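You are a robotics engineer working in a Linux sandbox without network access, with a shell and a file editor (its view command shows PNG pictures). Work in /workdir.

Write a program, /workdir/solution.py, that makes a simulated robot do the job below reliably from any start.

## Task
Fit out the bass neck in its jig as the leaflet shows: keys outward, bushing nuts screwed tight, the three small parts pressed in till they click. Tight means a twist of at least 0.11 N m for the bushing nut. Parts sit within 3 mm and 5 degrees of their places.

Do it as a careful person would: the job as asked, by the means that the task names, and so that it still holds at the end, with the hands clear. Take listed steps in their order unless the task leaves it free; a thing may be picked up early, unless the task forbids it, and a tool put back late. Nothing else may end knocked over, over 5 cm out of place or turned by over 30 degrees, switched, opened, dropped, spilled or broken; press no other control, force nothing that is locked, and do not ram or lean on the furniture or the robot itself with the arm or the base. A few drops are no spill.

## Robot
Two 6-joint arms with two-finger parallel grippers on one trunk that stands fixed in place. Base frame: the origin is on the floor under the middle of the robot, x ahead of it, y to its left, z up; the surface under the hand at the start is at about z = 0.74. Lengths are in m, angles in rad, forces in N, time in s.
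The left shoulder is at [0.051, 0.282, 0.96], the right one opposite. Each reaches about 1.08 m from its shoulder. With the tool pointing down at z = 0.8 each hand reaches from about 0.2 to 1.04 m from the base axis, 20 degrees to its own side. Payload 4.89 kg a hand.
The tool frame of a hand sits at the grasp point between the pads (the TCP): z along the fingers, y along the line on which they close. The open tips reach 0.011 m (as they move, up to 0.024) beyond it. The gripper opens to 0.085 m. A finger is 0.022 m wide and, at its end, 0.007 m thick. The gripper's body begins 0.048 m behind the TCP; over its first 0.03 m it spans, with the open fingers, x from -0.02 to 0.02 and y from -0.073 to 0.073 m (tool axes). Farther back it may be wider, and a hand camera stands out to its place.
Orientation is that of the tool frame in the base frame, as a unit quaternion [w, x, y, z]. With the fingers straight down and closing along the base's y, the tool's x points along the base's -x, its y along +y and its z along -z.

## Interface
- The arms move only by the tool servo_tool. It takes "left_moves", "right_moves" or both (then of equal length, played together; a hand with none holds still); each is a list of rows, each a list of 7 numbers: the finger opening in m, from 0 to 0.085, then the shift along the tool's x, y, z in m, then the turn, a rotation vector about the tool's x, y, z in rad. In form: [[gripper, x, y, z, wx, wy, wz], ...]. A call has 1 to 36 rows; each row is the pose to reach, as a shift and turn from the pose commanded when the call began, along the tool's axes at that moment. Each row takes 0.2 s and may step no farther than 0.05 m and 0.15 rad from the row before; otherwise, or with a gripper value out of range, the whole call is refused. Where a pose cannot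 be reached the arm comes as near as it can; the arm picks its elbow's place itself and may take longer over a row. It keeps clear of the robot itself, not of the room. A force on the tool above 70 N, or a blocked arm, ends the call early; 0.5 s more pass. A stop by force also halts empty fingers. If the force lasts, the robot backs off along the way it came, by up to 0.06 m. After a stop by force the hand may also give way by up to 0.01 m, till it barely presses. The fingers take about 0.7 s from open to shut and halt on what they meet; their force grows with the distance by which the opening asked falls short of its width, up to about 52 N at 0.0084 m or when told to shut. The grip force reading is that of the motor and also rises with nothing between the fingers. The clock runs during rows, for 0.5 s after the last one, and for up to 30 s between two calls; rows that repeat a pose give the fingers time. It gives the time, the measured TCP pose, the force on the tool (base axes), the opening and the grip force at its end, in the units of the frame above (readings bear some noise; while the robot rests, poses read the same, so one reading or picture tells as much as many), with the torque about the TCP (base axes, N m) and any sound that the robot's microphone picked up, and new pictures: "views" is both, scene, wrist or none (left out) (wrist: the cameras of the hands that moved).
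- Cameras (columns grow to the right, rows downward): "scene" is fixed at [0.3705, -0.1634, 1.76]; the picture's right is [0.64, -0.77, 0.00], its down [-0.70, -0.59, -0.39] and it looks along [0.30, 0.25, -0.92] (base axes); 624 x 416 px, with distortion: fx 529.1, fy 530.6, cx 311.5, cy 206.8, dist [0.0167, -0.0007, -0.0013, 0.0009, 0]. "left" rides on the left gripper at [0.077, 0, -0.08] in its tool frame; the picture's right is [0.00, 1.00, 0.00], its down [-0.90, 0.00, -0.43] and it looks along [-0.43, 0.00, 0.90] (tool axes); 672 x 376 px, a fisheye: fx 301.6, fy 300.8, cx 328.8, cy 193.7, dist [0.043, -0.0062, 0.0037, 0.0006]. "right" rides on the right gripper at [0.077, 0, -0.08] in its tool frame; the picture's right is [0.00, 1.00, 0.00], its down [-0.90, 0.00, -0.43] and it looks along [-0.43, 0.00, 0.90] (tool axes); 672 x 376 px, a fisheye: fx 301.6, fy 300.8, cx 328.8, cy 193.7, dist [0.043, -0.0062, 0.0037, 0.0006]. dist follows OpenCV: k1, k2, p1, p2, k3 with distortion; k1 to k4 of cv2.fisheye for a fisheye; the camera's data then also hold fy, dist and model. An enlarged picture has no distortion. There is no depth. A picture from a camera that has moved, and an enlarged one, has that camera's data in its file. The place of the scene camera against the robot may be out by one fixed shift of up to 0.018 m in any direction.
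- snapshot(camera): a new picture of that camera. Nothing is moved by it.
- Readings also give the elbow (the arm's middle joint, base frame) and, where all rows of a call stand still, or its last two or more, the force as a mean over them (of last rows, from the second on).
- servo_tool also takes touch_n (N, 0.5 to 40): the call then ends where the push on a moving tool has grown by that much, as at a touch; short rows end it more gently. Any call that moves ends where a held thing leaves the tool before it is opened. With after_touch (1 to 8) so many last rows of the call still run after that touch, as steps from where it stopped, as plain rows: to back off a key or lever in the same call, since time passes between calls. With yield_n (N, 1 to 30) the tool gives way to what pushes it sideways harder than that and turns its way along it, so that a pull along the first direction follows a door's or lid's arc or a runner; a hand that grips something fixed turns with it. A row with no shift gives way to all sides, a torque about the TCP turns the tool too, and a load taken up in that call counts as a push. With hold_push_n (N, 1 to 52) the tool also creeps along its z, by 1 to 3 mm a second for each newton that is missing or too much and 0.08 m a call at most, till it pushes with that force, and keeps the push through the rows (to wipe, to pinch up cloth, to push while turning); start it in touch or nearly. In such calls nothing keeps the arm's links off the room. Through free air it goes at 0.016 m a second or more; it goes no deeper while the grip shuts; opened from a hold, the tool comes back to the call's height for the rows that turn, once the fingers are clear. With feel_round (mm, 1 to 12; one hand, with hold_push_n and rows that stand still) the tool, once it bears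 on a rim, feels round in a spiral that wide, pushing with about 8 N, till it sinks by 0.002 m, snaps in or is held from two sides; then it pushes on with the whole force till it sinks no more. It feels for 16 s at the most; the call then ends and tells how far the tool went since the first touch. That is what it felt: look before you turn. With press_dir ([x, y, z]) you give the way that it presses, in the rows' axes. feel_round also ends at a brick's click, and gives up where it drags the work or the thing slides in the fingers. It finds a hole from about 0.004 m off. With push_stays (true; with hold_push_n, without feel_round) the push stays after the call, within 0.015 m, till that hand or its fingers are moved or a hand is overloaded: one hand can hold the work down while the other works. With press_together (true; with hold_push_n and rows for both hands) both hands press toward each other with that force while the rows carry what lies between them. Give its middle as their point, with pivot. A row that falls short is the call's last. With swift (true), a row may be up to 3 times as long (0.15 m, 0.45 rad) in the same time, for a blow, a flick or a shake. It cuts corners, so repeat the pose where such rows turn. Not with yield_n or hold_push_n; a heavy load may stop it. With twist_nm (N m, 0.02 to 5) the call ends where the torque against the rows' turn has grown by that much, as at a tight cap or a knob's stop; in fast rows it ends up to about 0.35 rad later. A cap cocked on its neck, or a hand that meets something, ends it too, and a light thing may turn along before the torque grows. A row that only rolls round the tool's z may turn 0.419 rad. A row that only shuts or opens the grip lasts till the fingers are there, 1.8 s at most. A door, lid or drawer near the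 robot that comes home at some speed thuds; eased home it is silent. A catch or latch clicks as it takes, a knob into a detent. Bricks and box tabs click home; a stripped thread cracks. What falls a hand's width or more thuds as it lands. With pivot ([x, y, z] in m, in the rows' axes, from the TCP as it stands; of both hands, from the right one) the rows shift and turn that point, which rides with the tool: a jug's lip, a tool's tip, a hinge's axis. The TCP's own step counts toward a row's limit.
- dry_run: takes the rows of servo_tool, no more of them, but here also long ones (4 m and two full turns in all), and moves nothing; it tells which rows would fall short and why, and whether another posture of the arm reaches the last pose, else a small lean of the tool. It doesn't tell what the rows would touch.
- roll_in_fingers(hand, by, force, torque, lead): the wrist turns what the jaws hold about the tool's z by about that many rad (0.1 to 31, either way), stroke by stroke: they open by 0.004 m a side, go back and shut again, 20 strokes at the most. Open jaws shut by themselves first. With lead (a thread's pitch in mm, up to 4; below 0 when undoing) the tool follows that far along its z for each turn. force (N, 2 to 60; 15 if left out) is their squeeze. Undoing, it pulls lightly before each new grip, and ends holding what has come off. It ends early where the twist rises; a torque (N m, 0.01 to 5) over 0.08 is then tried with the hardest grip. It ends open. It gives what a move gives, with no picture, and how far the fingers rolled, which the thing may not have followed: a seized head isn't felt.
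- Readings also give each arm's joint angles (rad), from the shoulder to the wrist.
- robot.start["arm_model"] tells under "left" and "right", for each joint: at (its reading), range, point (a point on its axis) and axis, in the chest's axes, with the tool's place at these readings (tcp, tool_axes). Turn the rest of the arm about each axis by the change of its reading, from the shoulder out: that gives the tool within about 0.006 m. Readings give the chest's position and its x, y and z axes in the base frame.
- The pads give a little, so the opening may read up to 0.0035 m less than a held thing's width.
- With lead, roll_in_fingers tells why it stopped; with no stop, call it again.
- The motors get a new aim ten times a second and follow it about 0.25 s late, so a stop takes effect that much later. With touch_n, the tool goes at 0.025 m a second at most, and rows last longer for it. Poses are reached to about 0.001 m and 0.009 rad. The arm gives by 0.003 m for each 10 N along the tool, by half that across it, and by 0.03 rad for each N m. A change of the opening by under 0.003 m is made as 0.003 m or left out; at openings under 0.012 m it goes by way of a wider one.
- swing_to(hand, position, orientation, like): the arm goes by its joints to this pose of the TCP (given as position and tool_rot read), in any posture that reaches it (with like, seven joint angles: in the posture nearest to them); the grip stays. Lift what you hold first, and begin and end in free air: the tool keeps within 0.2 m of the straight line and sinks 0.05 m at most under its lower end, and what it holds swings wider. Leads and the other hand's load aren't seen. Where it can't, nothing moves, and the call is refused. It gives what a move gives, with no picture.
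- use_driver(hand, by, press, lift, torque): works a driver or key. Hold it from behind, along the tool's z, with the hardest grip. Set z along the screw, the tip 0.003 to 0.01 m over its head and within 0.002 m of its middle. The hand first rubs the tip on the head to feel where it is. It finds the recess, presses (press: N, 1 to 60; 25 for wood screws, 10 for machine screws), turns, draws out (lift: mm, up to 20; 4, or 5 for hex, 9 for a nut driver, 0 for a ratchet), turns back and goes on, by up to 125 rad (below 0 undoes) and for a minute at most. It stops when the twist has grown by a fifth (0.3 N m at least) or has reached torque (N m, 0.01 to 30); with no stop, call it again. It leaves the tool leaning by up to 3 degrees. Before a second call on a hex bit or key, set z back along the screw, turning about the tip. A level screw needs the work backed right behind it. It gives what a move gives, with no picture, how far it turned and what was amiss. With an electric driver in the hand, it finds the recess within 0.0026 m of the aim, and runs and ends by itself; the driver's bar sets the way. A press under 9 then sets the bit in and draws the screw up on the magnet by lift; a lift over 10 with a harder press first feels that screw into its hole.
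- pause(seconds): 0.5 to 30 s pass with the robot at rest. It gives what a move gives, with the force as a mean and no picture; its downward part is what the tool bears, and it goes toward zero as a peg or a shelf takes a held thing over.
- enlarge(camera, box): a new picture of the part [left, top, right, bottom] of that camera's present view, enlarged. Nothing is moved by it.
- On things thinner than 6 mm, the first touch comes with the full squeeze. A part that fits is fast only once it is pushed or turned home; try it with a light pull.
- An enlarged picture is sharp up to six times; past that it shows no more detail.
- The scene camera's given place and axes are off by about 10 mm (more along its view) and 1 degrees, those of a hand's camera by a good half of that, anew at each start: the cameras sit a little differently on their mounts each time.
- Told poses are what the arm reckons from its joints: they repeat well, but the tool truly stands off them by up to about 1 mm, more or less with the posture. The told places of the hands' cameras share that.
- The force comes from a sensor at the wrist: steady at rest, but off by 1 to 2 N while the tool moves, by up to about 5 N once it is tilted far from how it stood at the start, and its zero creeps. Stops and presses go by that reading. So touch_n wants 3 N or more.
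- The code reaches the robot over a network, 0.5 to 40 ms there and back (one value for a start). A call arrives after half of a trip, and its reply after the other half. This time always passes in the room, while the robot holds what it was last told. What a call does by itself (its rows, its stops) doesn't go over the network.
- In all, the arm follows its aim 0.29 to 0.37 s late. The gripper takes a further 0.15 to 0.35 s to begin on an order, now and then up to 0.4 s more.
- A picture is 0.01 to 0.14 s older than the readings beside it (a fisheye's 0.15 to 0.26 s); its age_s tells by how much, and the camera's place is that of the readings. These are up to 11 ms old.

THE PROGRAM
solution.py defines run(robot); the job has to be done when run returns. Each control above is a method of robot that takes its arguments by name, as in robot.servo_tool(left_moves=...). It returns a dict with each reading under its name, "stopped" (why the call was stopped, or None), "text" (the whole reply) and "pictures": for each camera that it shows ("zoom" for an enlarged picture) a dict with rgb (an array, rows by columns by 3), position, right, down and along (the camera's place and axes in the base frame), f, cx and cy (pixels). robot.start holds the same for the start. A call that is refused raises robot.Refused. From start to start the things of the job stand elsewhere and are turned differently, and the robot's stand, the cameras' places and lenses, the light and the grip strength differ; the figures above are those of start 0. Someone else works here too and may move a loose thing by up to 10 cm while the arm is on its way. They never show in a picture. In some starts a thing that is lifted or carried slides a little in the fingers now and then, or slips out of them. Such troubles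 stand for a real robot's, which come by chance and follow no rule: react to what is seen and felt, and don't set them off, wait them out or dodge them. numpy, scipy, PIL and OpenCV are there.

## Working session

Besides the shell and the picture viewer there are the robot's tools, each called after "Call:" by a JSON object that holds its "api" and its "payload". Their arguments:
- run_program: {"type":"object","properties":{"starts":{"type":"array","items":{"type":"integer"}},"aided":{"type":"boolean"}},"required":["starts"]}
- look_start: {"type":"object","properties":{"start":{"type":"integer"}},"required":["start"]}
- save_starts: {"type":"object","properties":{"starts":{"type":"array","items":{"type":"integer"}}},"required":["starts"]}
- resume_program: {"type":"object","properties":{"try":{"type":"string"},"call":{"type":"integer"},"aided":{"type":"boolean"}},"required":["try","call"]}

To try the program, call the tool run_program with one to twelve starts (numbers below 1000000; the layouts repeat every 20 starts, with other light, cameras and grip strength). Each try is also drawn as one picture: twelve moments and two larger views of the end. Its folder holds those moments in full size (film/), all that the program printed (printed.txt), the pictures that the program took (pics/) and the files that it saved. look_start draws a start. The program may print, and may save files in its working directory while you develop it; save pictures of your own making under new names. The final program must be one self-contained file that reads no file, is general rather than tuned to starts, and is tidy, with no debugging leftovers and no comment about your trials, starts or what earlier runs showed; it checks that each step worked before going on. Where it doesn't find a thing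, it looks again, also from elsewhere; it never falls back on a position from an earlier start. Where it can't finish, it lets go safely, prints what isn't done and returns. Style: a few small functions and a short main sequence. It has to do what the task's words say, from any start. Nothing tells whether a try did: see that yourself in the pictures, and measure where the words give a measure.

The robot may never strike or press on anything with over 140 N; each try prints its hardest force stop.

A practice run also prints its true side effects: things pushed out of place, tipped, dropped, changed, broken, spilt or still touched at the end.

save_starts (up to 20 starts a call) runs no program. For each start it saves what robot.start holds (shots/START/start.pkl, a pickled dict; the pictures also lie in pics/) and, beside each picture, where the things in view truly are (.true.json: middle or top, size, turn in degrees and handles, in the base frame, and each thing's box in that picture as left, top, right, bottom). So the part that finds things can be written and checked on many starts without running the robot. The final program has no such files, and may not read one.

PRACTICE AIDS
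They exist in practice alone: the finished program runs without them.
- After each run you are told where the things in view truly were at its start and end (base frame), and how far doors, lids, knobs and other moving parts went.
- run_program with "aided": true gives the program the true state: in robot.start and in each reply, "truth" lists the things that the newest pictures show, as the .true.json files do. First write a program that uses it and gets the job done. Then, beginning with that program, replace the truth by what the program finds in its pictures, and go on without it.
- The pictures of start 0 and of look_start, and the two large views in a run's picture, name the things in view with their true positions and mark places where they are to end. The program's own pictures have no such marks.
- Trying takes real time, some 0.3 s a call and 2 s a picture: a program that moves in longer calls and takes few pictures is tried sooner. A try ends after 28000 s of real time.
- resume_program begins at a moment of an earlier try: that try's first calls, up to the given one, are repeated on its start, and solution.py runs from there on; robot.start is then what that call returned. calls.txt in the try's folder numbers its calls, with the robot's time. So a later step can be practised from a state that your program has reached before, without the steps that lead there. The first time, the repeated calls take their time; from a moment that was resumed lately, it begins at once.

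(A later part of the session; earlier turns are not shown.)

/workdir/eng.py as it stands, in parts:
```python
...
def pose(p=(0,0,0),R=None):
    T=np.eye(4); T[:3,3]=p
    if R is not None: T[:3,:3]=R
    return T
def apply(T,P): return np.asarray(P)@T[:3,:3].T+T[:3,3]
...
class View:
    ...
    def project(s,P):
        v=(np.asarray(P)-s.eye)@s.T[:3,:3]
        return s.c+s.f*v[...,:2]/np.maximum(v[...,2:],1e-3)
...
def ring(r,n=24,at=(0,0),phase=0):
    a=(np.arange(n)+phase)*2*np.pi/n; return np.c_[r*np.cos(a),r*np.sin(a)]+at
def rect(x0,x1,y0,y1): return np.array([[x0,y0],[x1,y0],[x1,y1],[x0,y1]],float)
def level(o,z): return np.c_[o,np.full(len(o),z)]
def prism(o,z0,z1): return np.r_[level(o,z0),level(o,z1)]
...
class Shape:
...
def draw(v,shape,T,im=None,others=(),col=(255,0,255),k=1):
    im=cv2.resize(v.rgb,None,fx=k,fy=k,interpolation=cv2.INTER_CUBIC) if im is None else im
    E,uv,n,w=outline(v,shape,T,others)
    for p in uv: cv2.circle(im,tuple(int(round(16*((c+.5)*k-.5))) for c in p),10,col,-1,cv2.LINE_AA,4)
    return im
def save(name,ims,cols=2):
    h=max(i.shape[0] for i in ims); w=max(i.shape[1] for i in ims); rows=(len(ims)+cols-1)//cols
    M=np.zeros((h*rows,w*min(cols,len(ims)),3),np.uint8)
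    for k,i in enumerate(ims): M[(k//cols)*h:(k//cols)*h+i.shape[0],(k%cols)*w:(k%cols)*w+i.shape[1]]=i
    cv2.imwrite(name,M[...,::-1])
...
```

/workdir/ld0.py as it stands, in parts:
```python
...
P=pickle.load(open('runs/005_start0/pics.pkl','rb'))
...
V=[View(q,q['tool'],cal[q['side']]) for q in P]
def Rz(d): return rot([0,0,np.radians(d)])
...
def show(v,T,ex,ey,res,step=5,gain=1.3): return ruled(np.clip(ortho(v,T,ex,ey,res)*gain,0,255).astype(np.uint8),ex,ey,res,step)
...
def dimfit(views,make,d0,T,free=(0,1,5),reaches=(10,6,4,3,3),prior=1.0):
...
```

View /workdir/tmp/m.png

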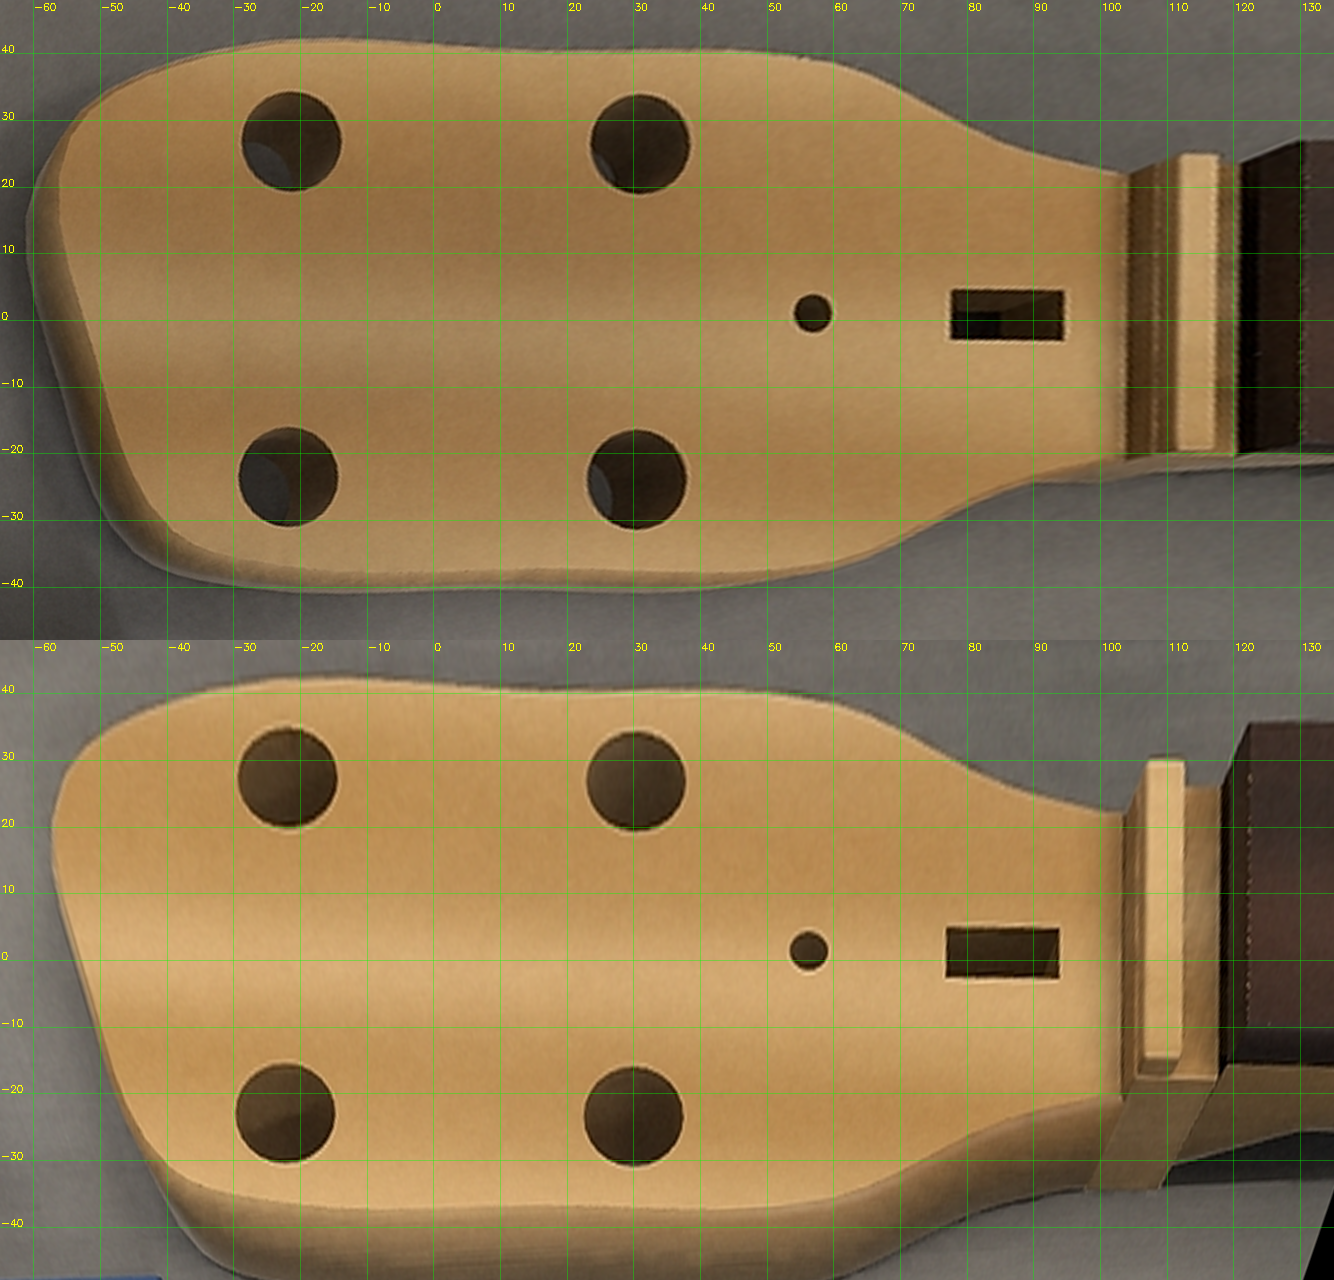

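View /workdir/tmp/m2.png

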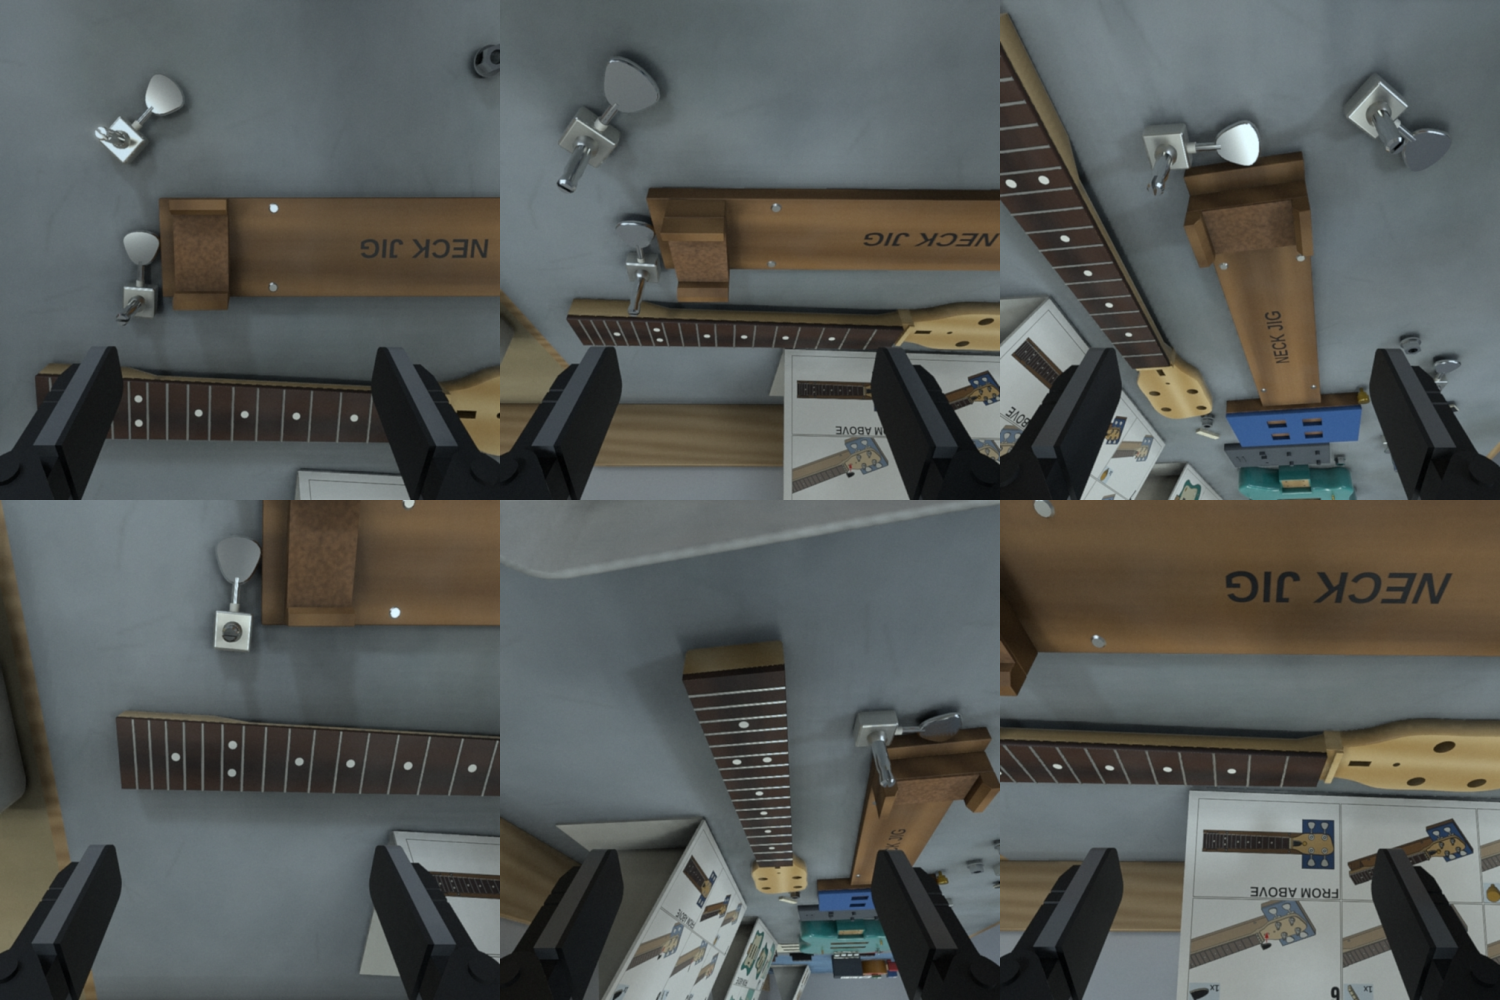

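```bash
cd /workdir; cat > t4.py <<'EOF'
from ld0 import *
N=pose([0.853,-0.144,0.74],Rz(-92))@pose([-.252+.058+.0041,.0017,0],Rz(-.5))
HEAD=np.array([(99,21),(86,23.3),(76,27.5),(66,33.5),(56,37.3),(46,38.8),(16,38.8),(-4,39.6),(-19,40.5),(-34,39.5),(-46,36.5),(-56,31),(-60.3,23.5),(-60.6,15),(-56,-2),(-51,-23),(-46,-32),(-39,-36.8),(-24,-39),(16,-38.8),(46,-38.8),(56,-37.3),(66,-33.5),(76,-27.5),(86,-23.3),(99,-21)])
def neck(H,r,rx,rr,s0,s1,sw,b0,bw,bz,l0,l1,lz,f0,fz,fw):
    marks=[level(ring(r,at=(i*26,j*25)),H) for i in(1,-1) for j in(1,-1)]+[level(ring(rr,at=(rx,0)),H),level(rect(s0,s1,-sw,sw),H)]
    return Shape([prism(rect(b0,f0,-bw,bw),0,bz),prism(rect(l0,l1,-bw,bw),bz,lz),prism(rect(f0,135,-fw,fw),bz,fz)],marks,[prism(HEAD[[0,4,8,11,13,16,18,21,25]]*[1,.5],0,13)],pitch=1.)
vs=[V[i] for i in (9,10,11)]
S,T=dimfit(vs,neck,dict(H=14,r=7.4,rx=52,rr=2.9,s0=72.5,s1=89.7,sw=3.8,b0=99,bw=21.7,bz=18,l0=101,l1=106.3,lz=22,f0=113,fz=24,fw=21.5),N,free=(0,1,5),reaches=(6,4,3,2,2),prior=.5)
pickle.dump(T,open('tmp/neck0.pkl','wb'))
ims=[]
for v in vs:
    im=draw(v,S,T,k=4); c=(v.project(apply(T,[.1,0,.018]))*4).astype(int); ims.append(im[max(0,c[1]-250):c[1]+250,max(0,c[0]-250):c[0]+250])
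save('tmp/m.png',ims,3)
TR=JR@np.linalg.inv(J)@T
a=show(V[41],TR@pose([0,0,.024]),(220,460),(-40,40),.16,10)
b=show(V[38],TR@pose([0,0,.024]),(100,340),(-40,40),.16,10)
c=show(V[38],JR@pose([0,0,-.012]),(200,440),(-50,50),.16,10)
save('tmp/m2.png',[a,b,c],1)
EOF
python3 t4.py
```

```text
{'H': 14.75, 'r': 7.46, 'rx': 52.03, 'rr': 2.82, 's0': 72.55, 's1': 89.43, 'sw': 3.75, 'b0': 99.35, 'bw': 21.37, 'bz': 17.49, 'l0': 99.54, 'l1': 104.99, 'lz': 20.55, 'f0': 111.96, 'fz': 24.67, 'fw': 21.39} [860.791  45.749 740.   ] [  0.      0.    -92.496]
```

View /workdir/tmp/m.png

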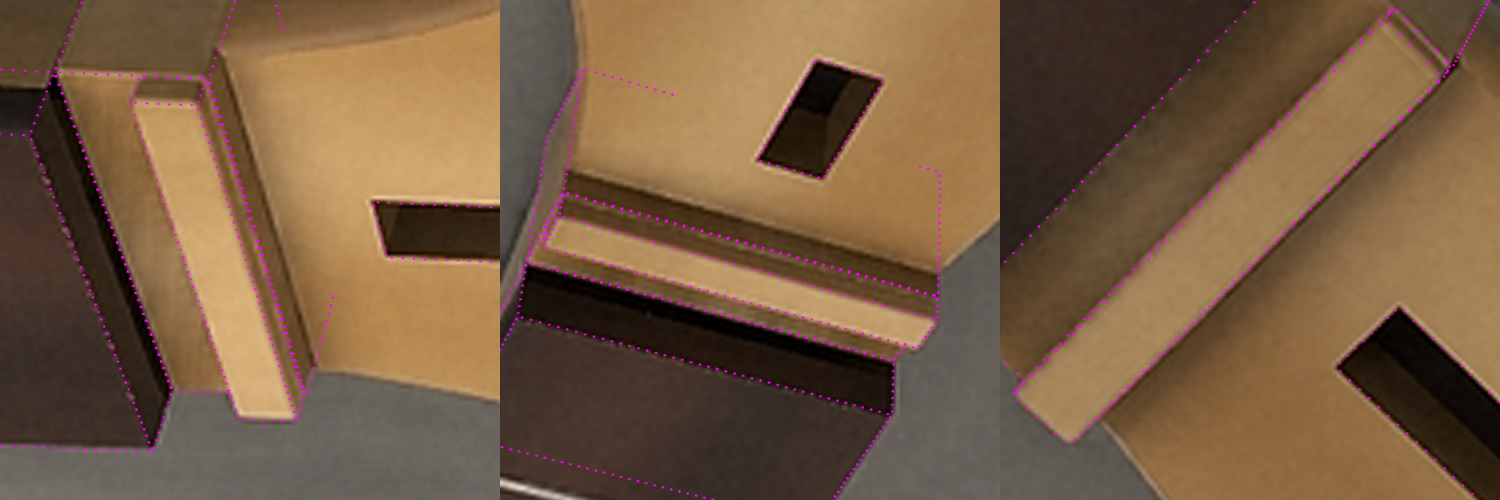

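View /workdir/tmp/m2.png

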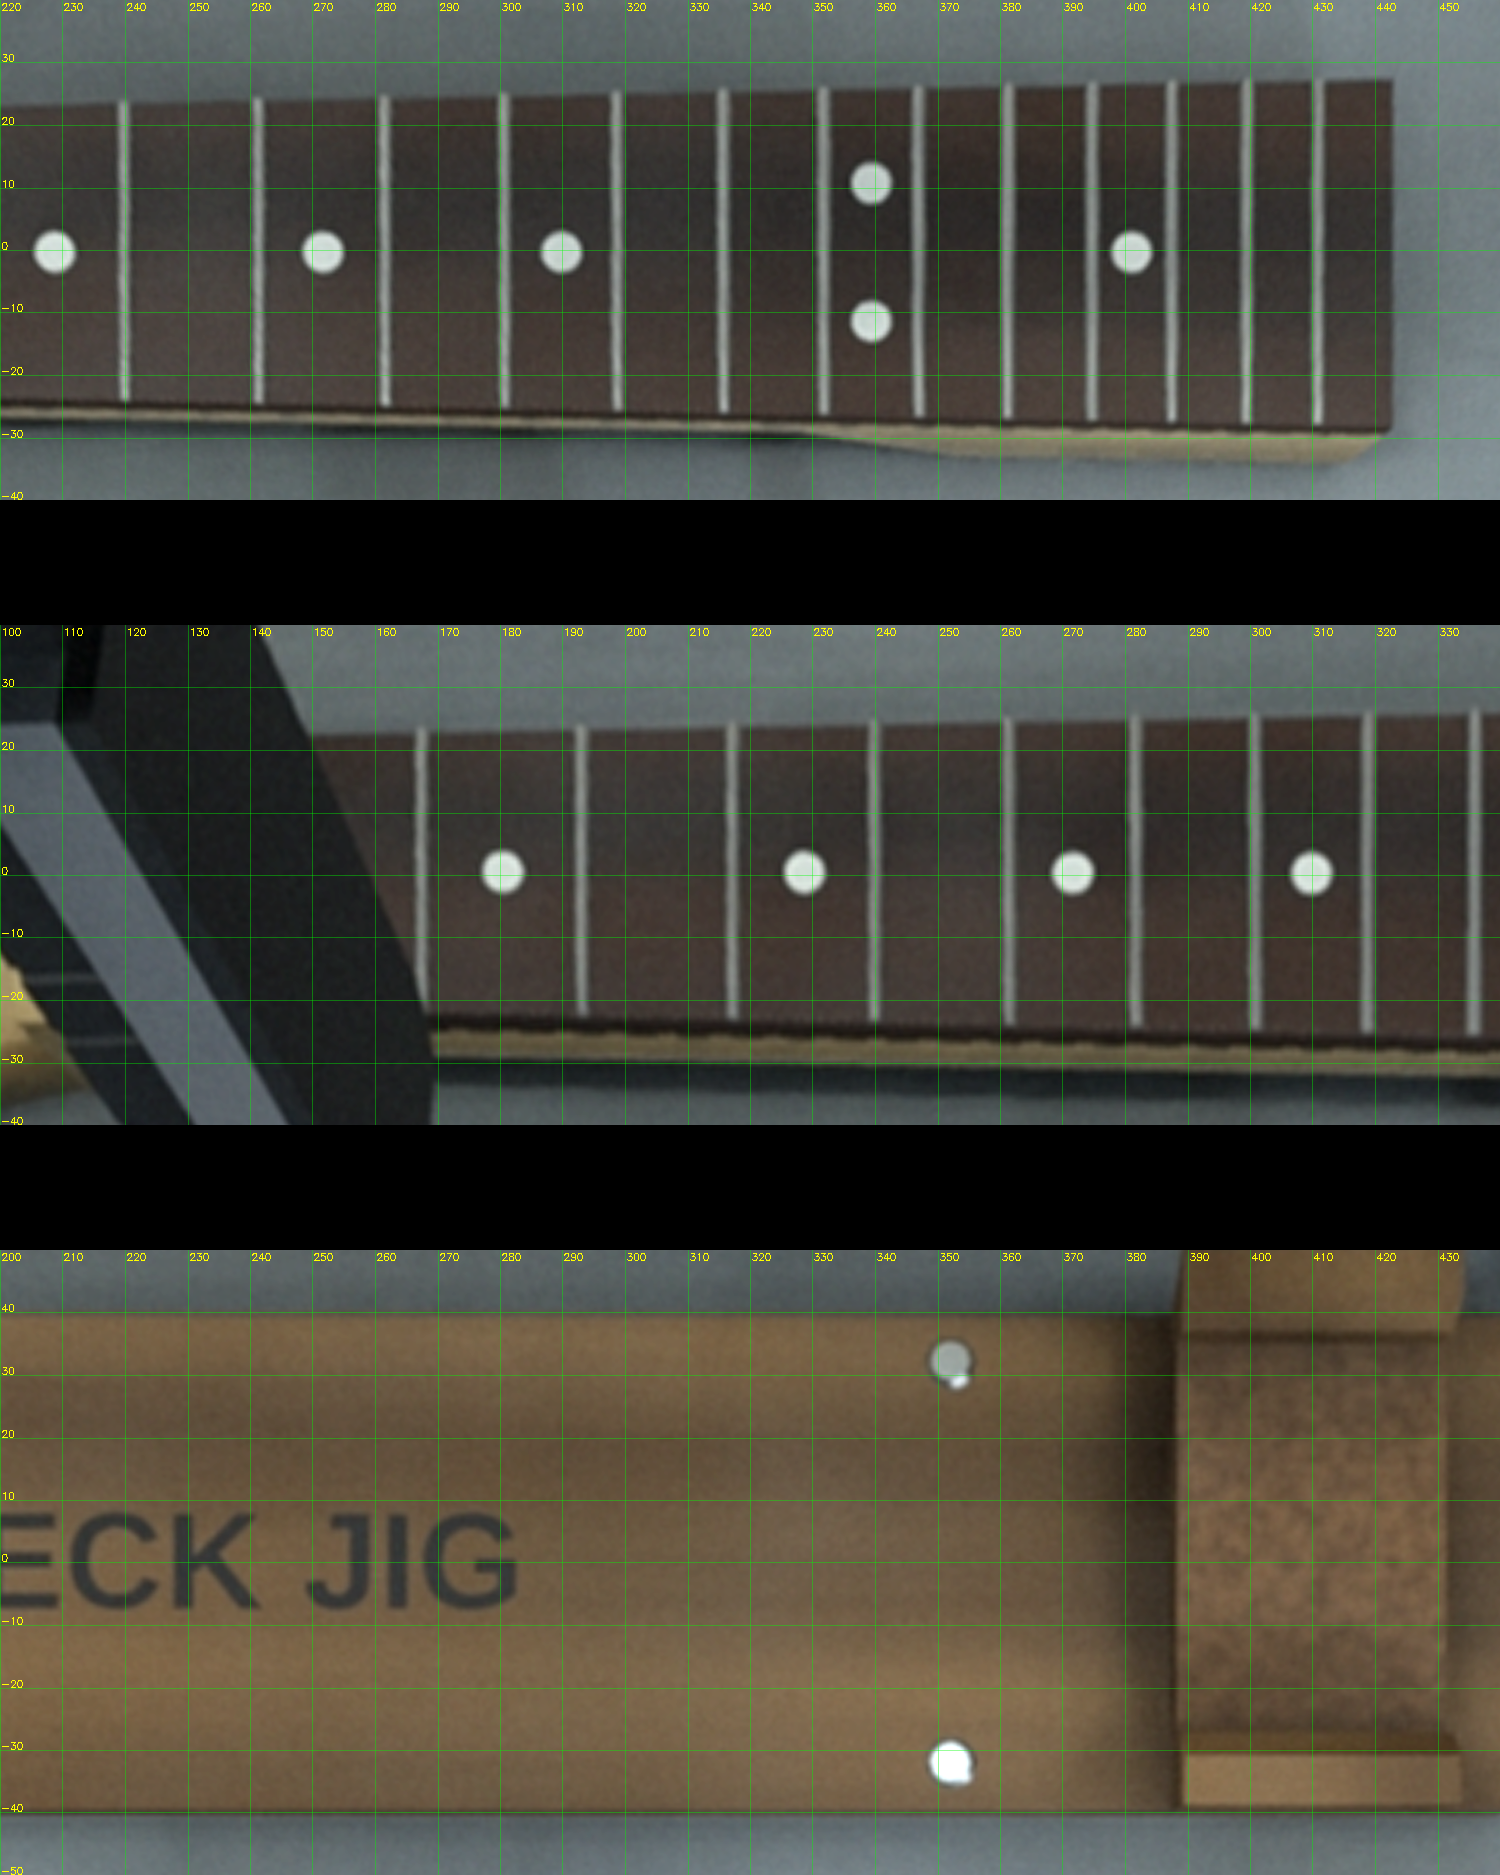

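```bash
cd /workdir; cat > t4.py <<'EOF'
from ld0 import *
ims=[]
for i in (45,46,47):
    T=P[i]['other'].copy(); T[0,3]+=.002
    R=np.c_[[1,0,0],[0,0,-1],[0,1,0]] if i==45 else np.c_[[0,1,0],[0,0,-1],[-1,0,0]]
    ims.append(show(V[i],T@pose(R=R),(-90,110) if i==45 else (-85,85),(-30,190),.36,20,2.2))
save('tmp/m.png',ims,3)
save('tmp/m2.png',[cv2.resize(np.clip(V[i].rgb*1.5,0,255).astype(np.uint8),(400,400),interpolation=cv2.INTER_AREA) for i in (28,29,30,31)],4)
EOF
python3 t4.py
```

```text
(no output)
```

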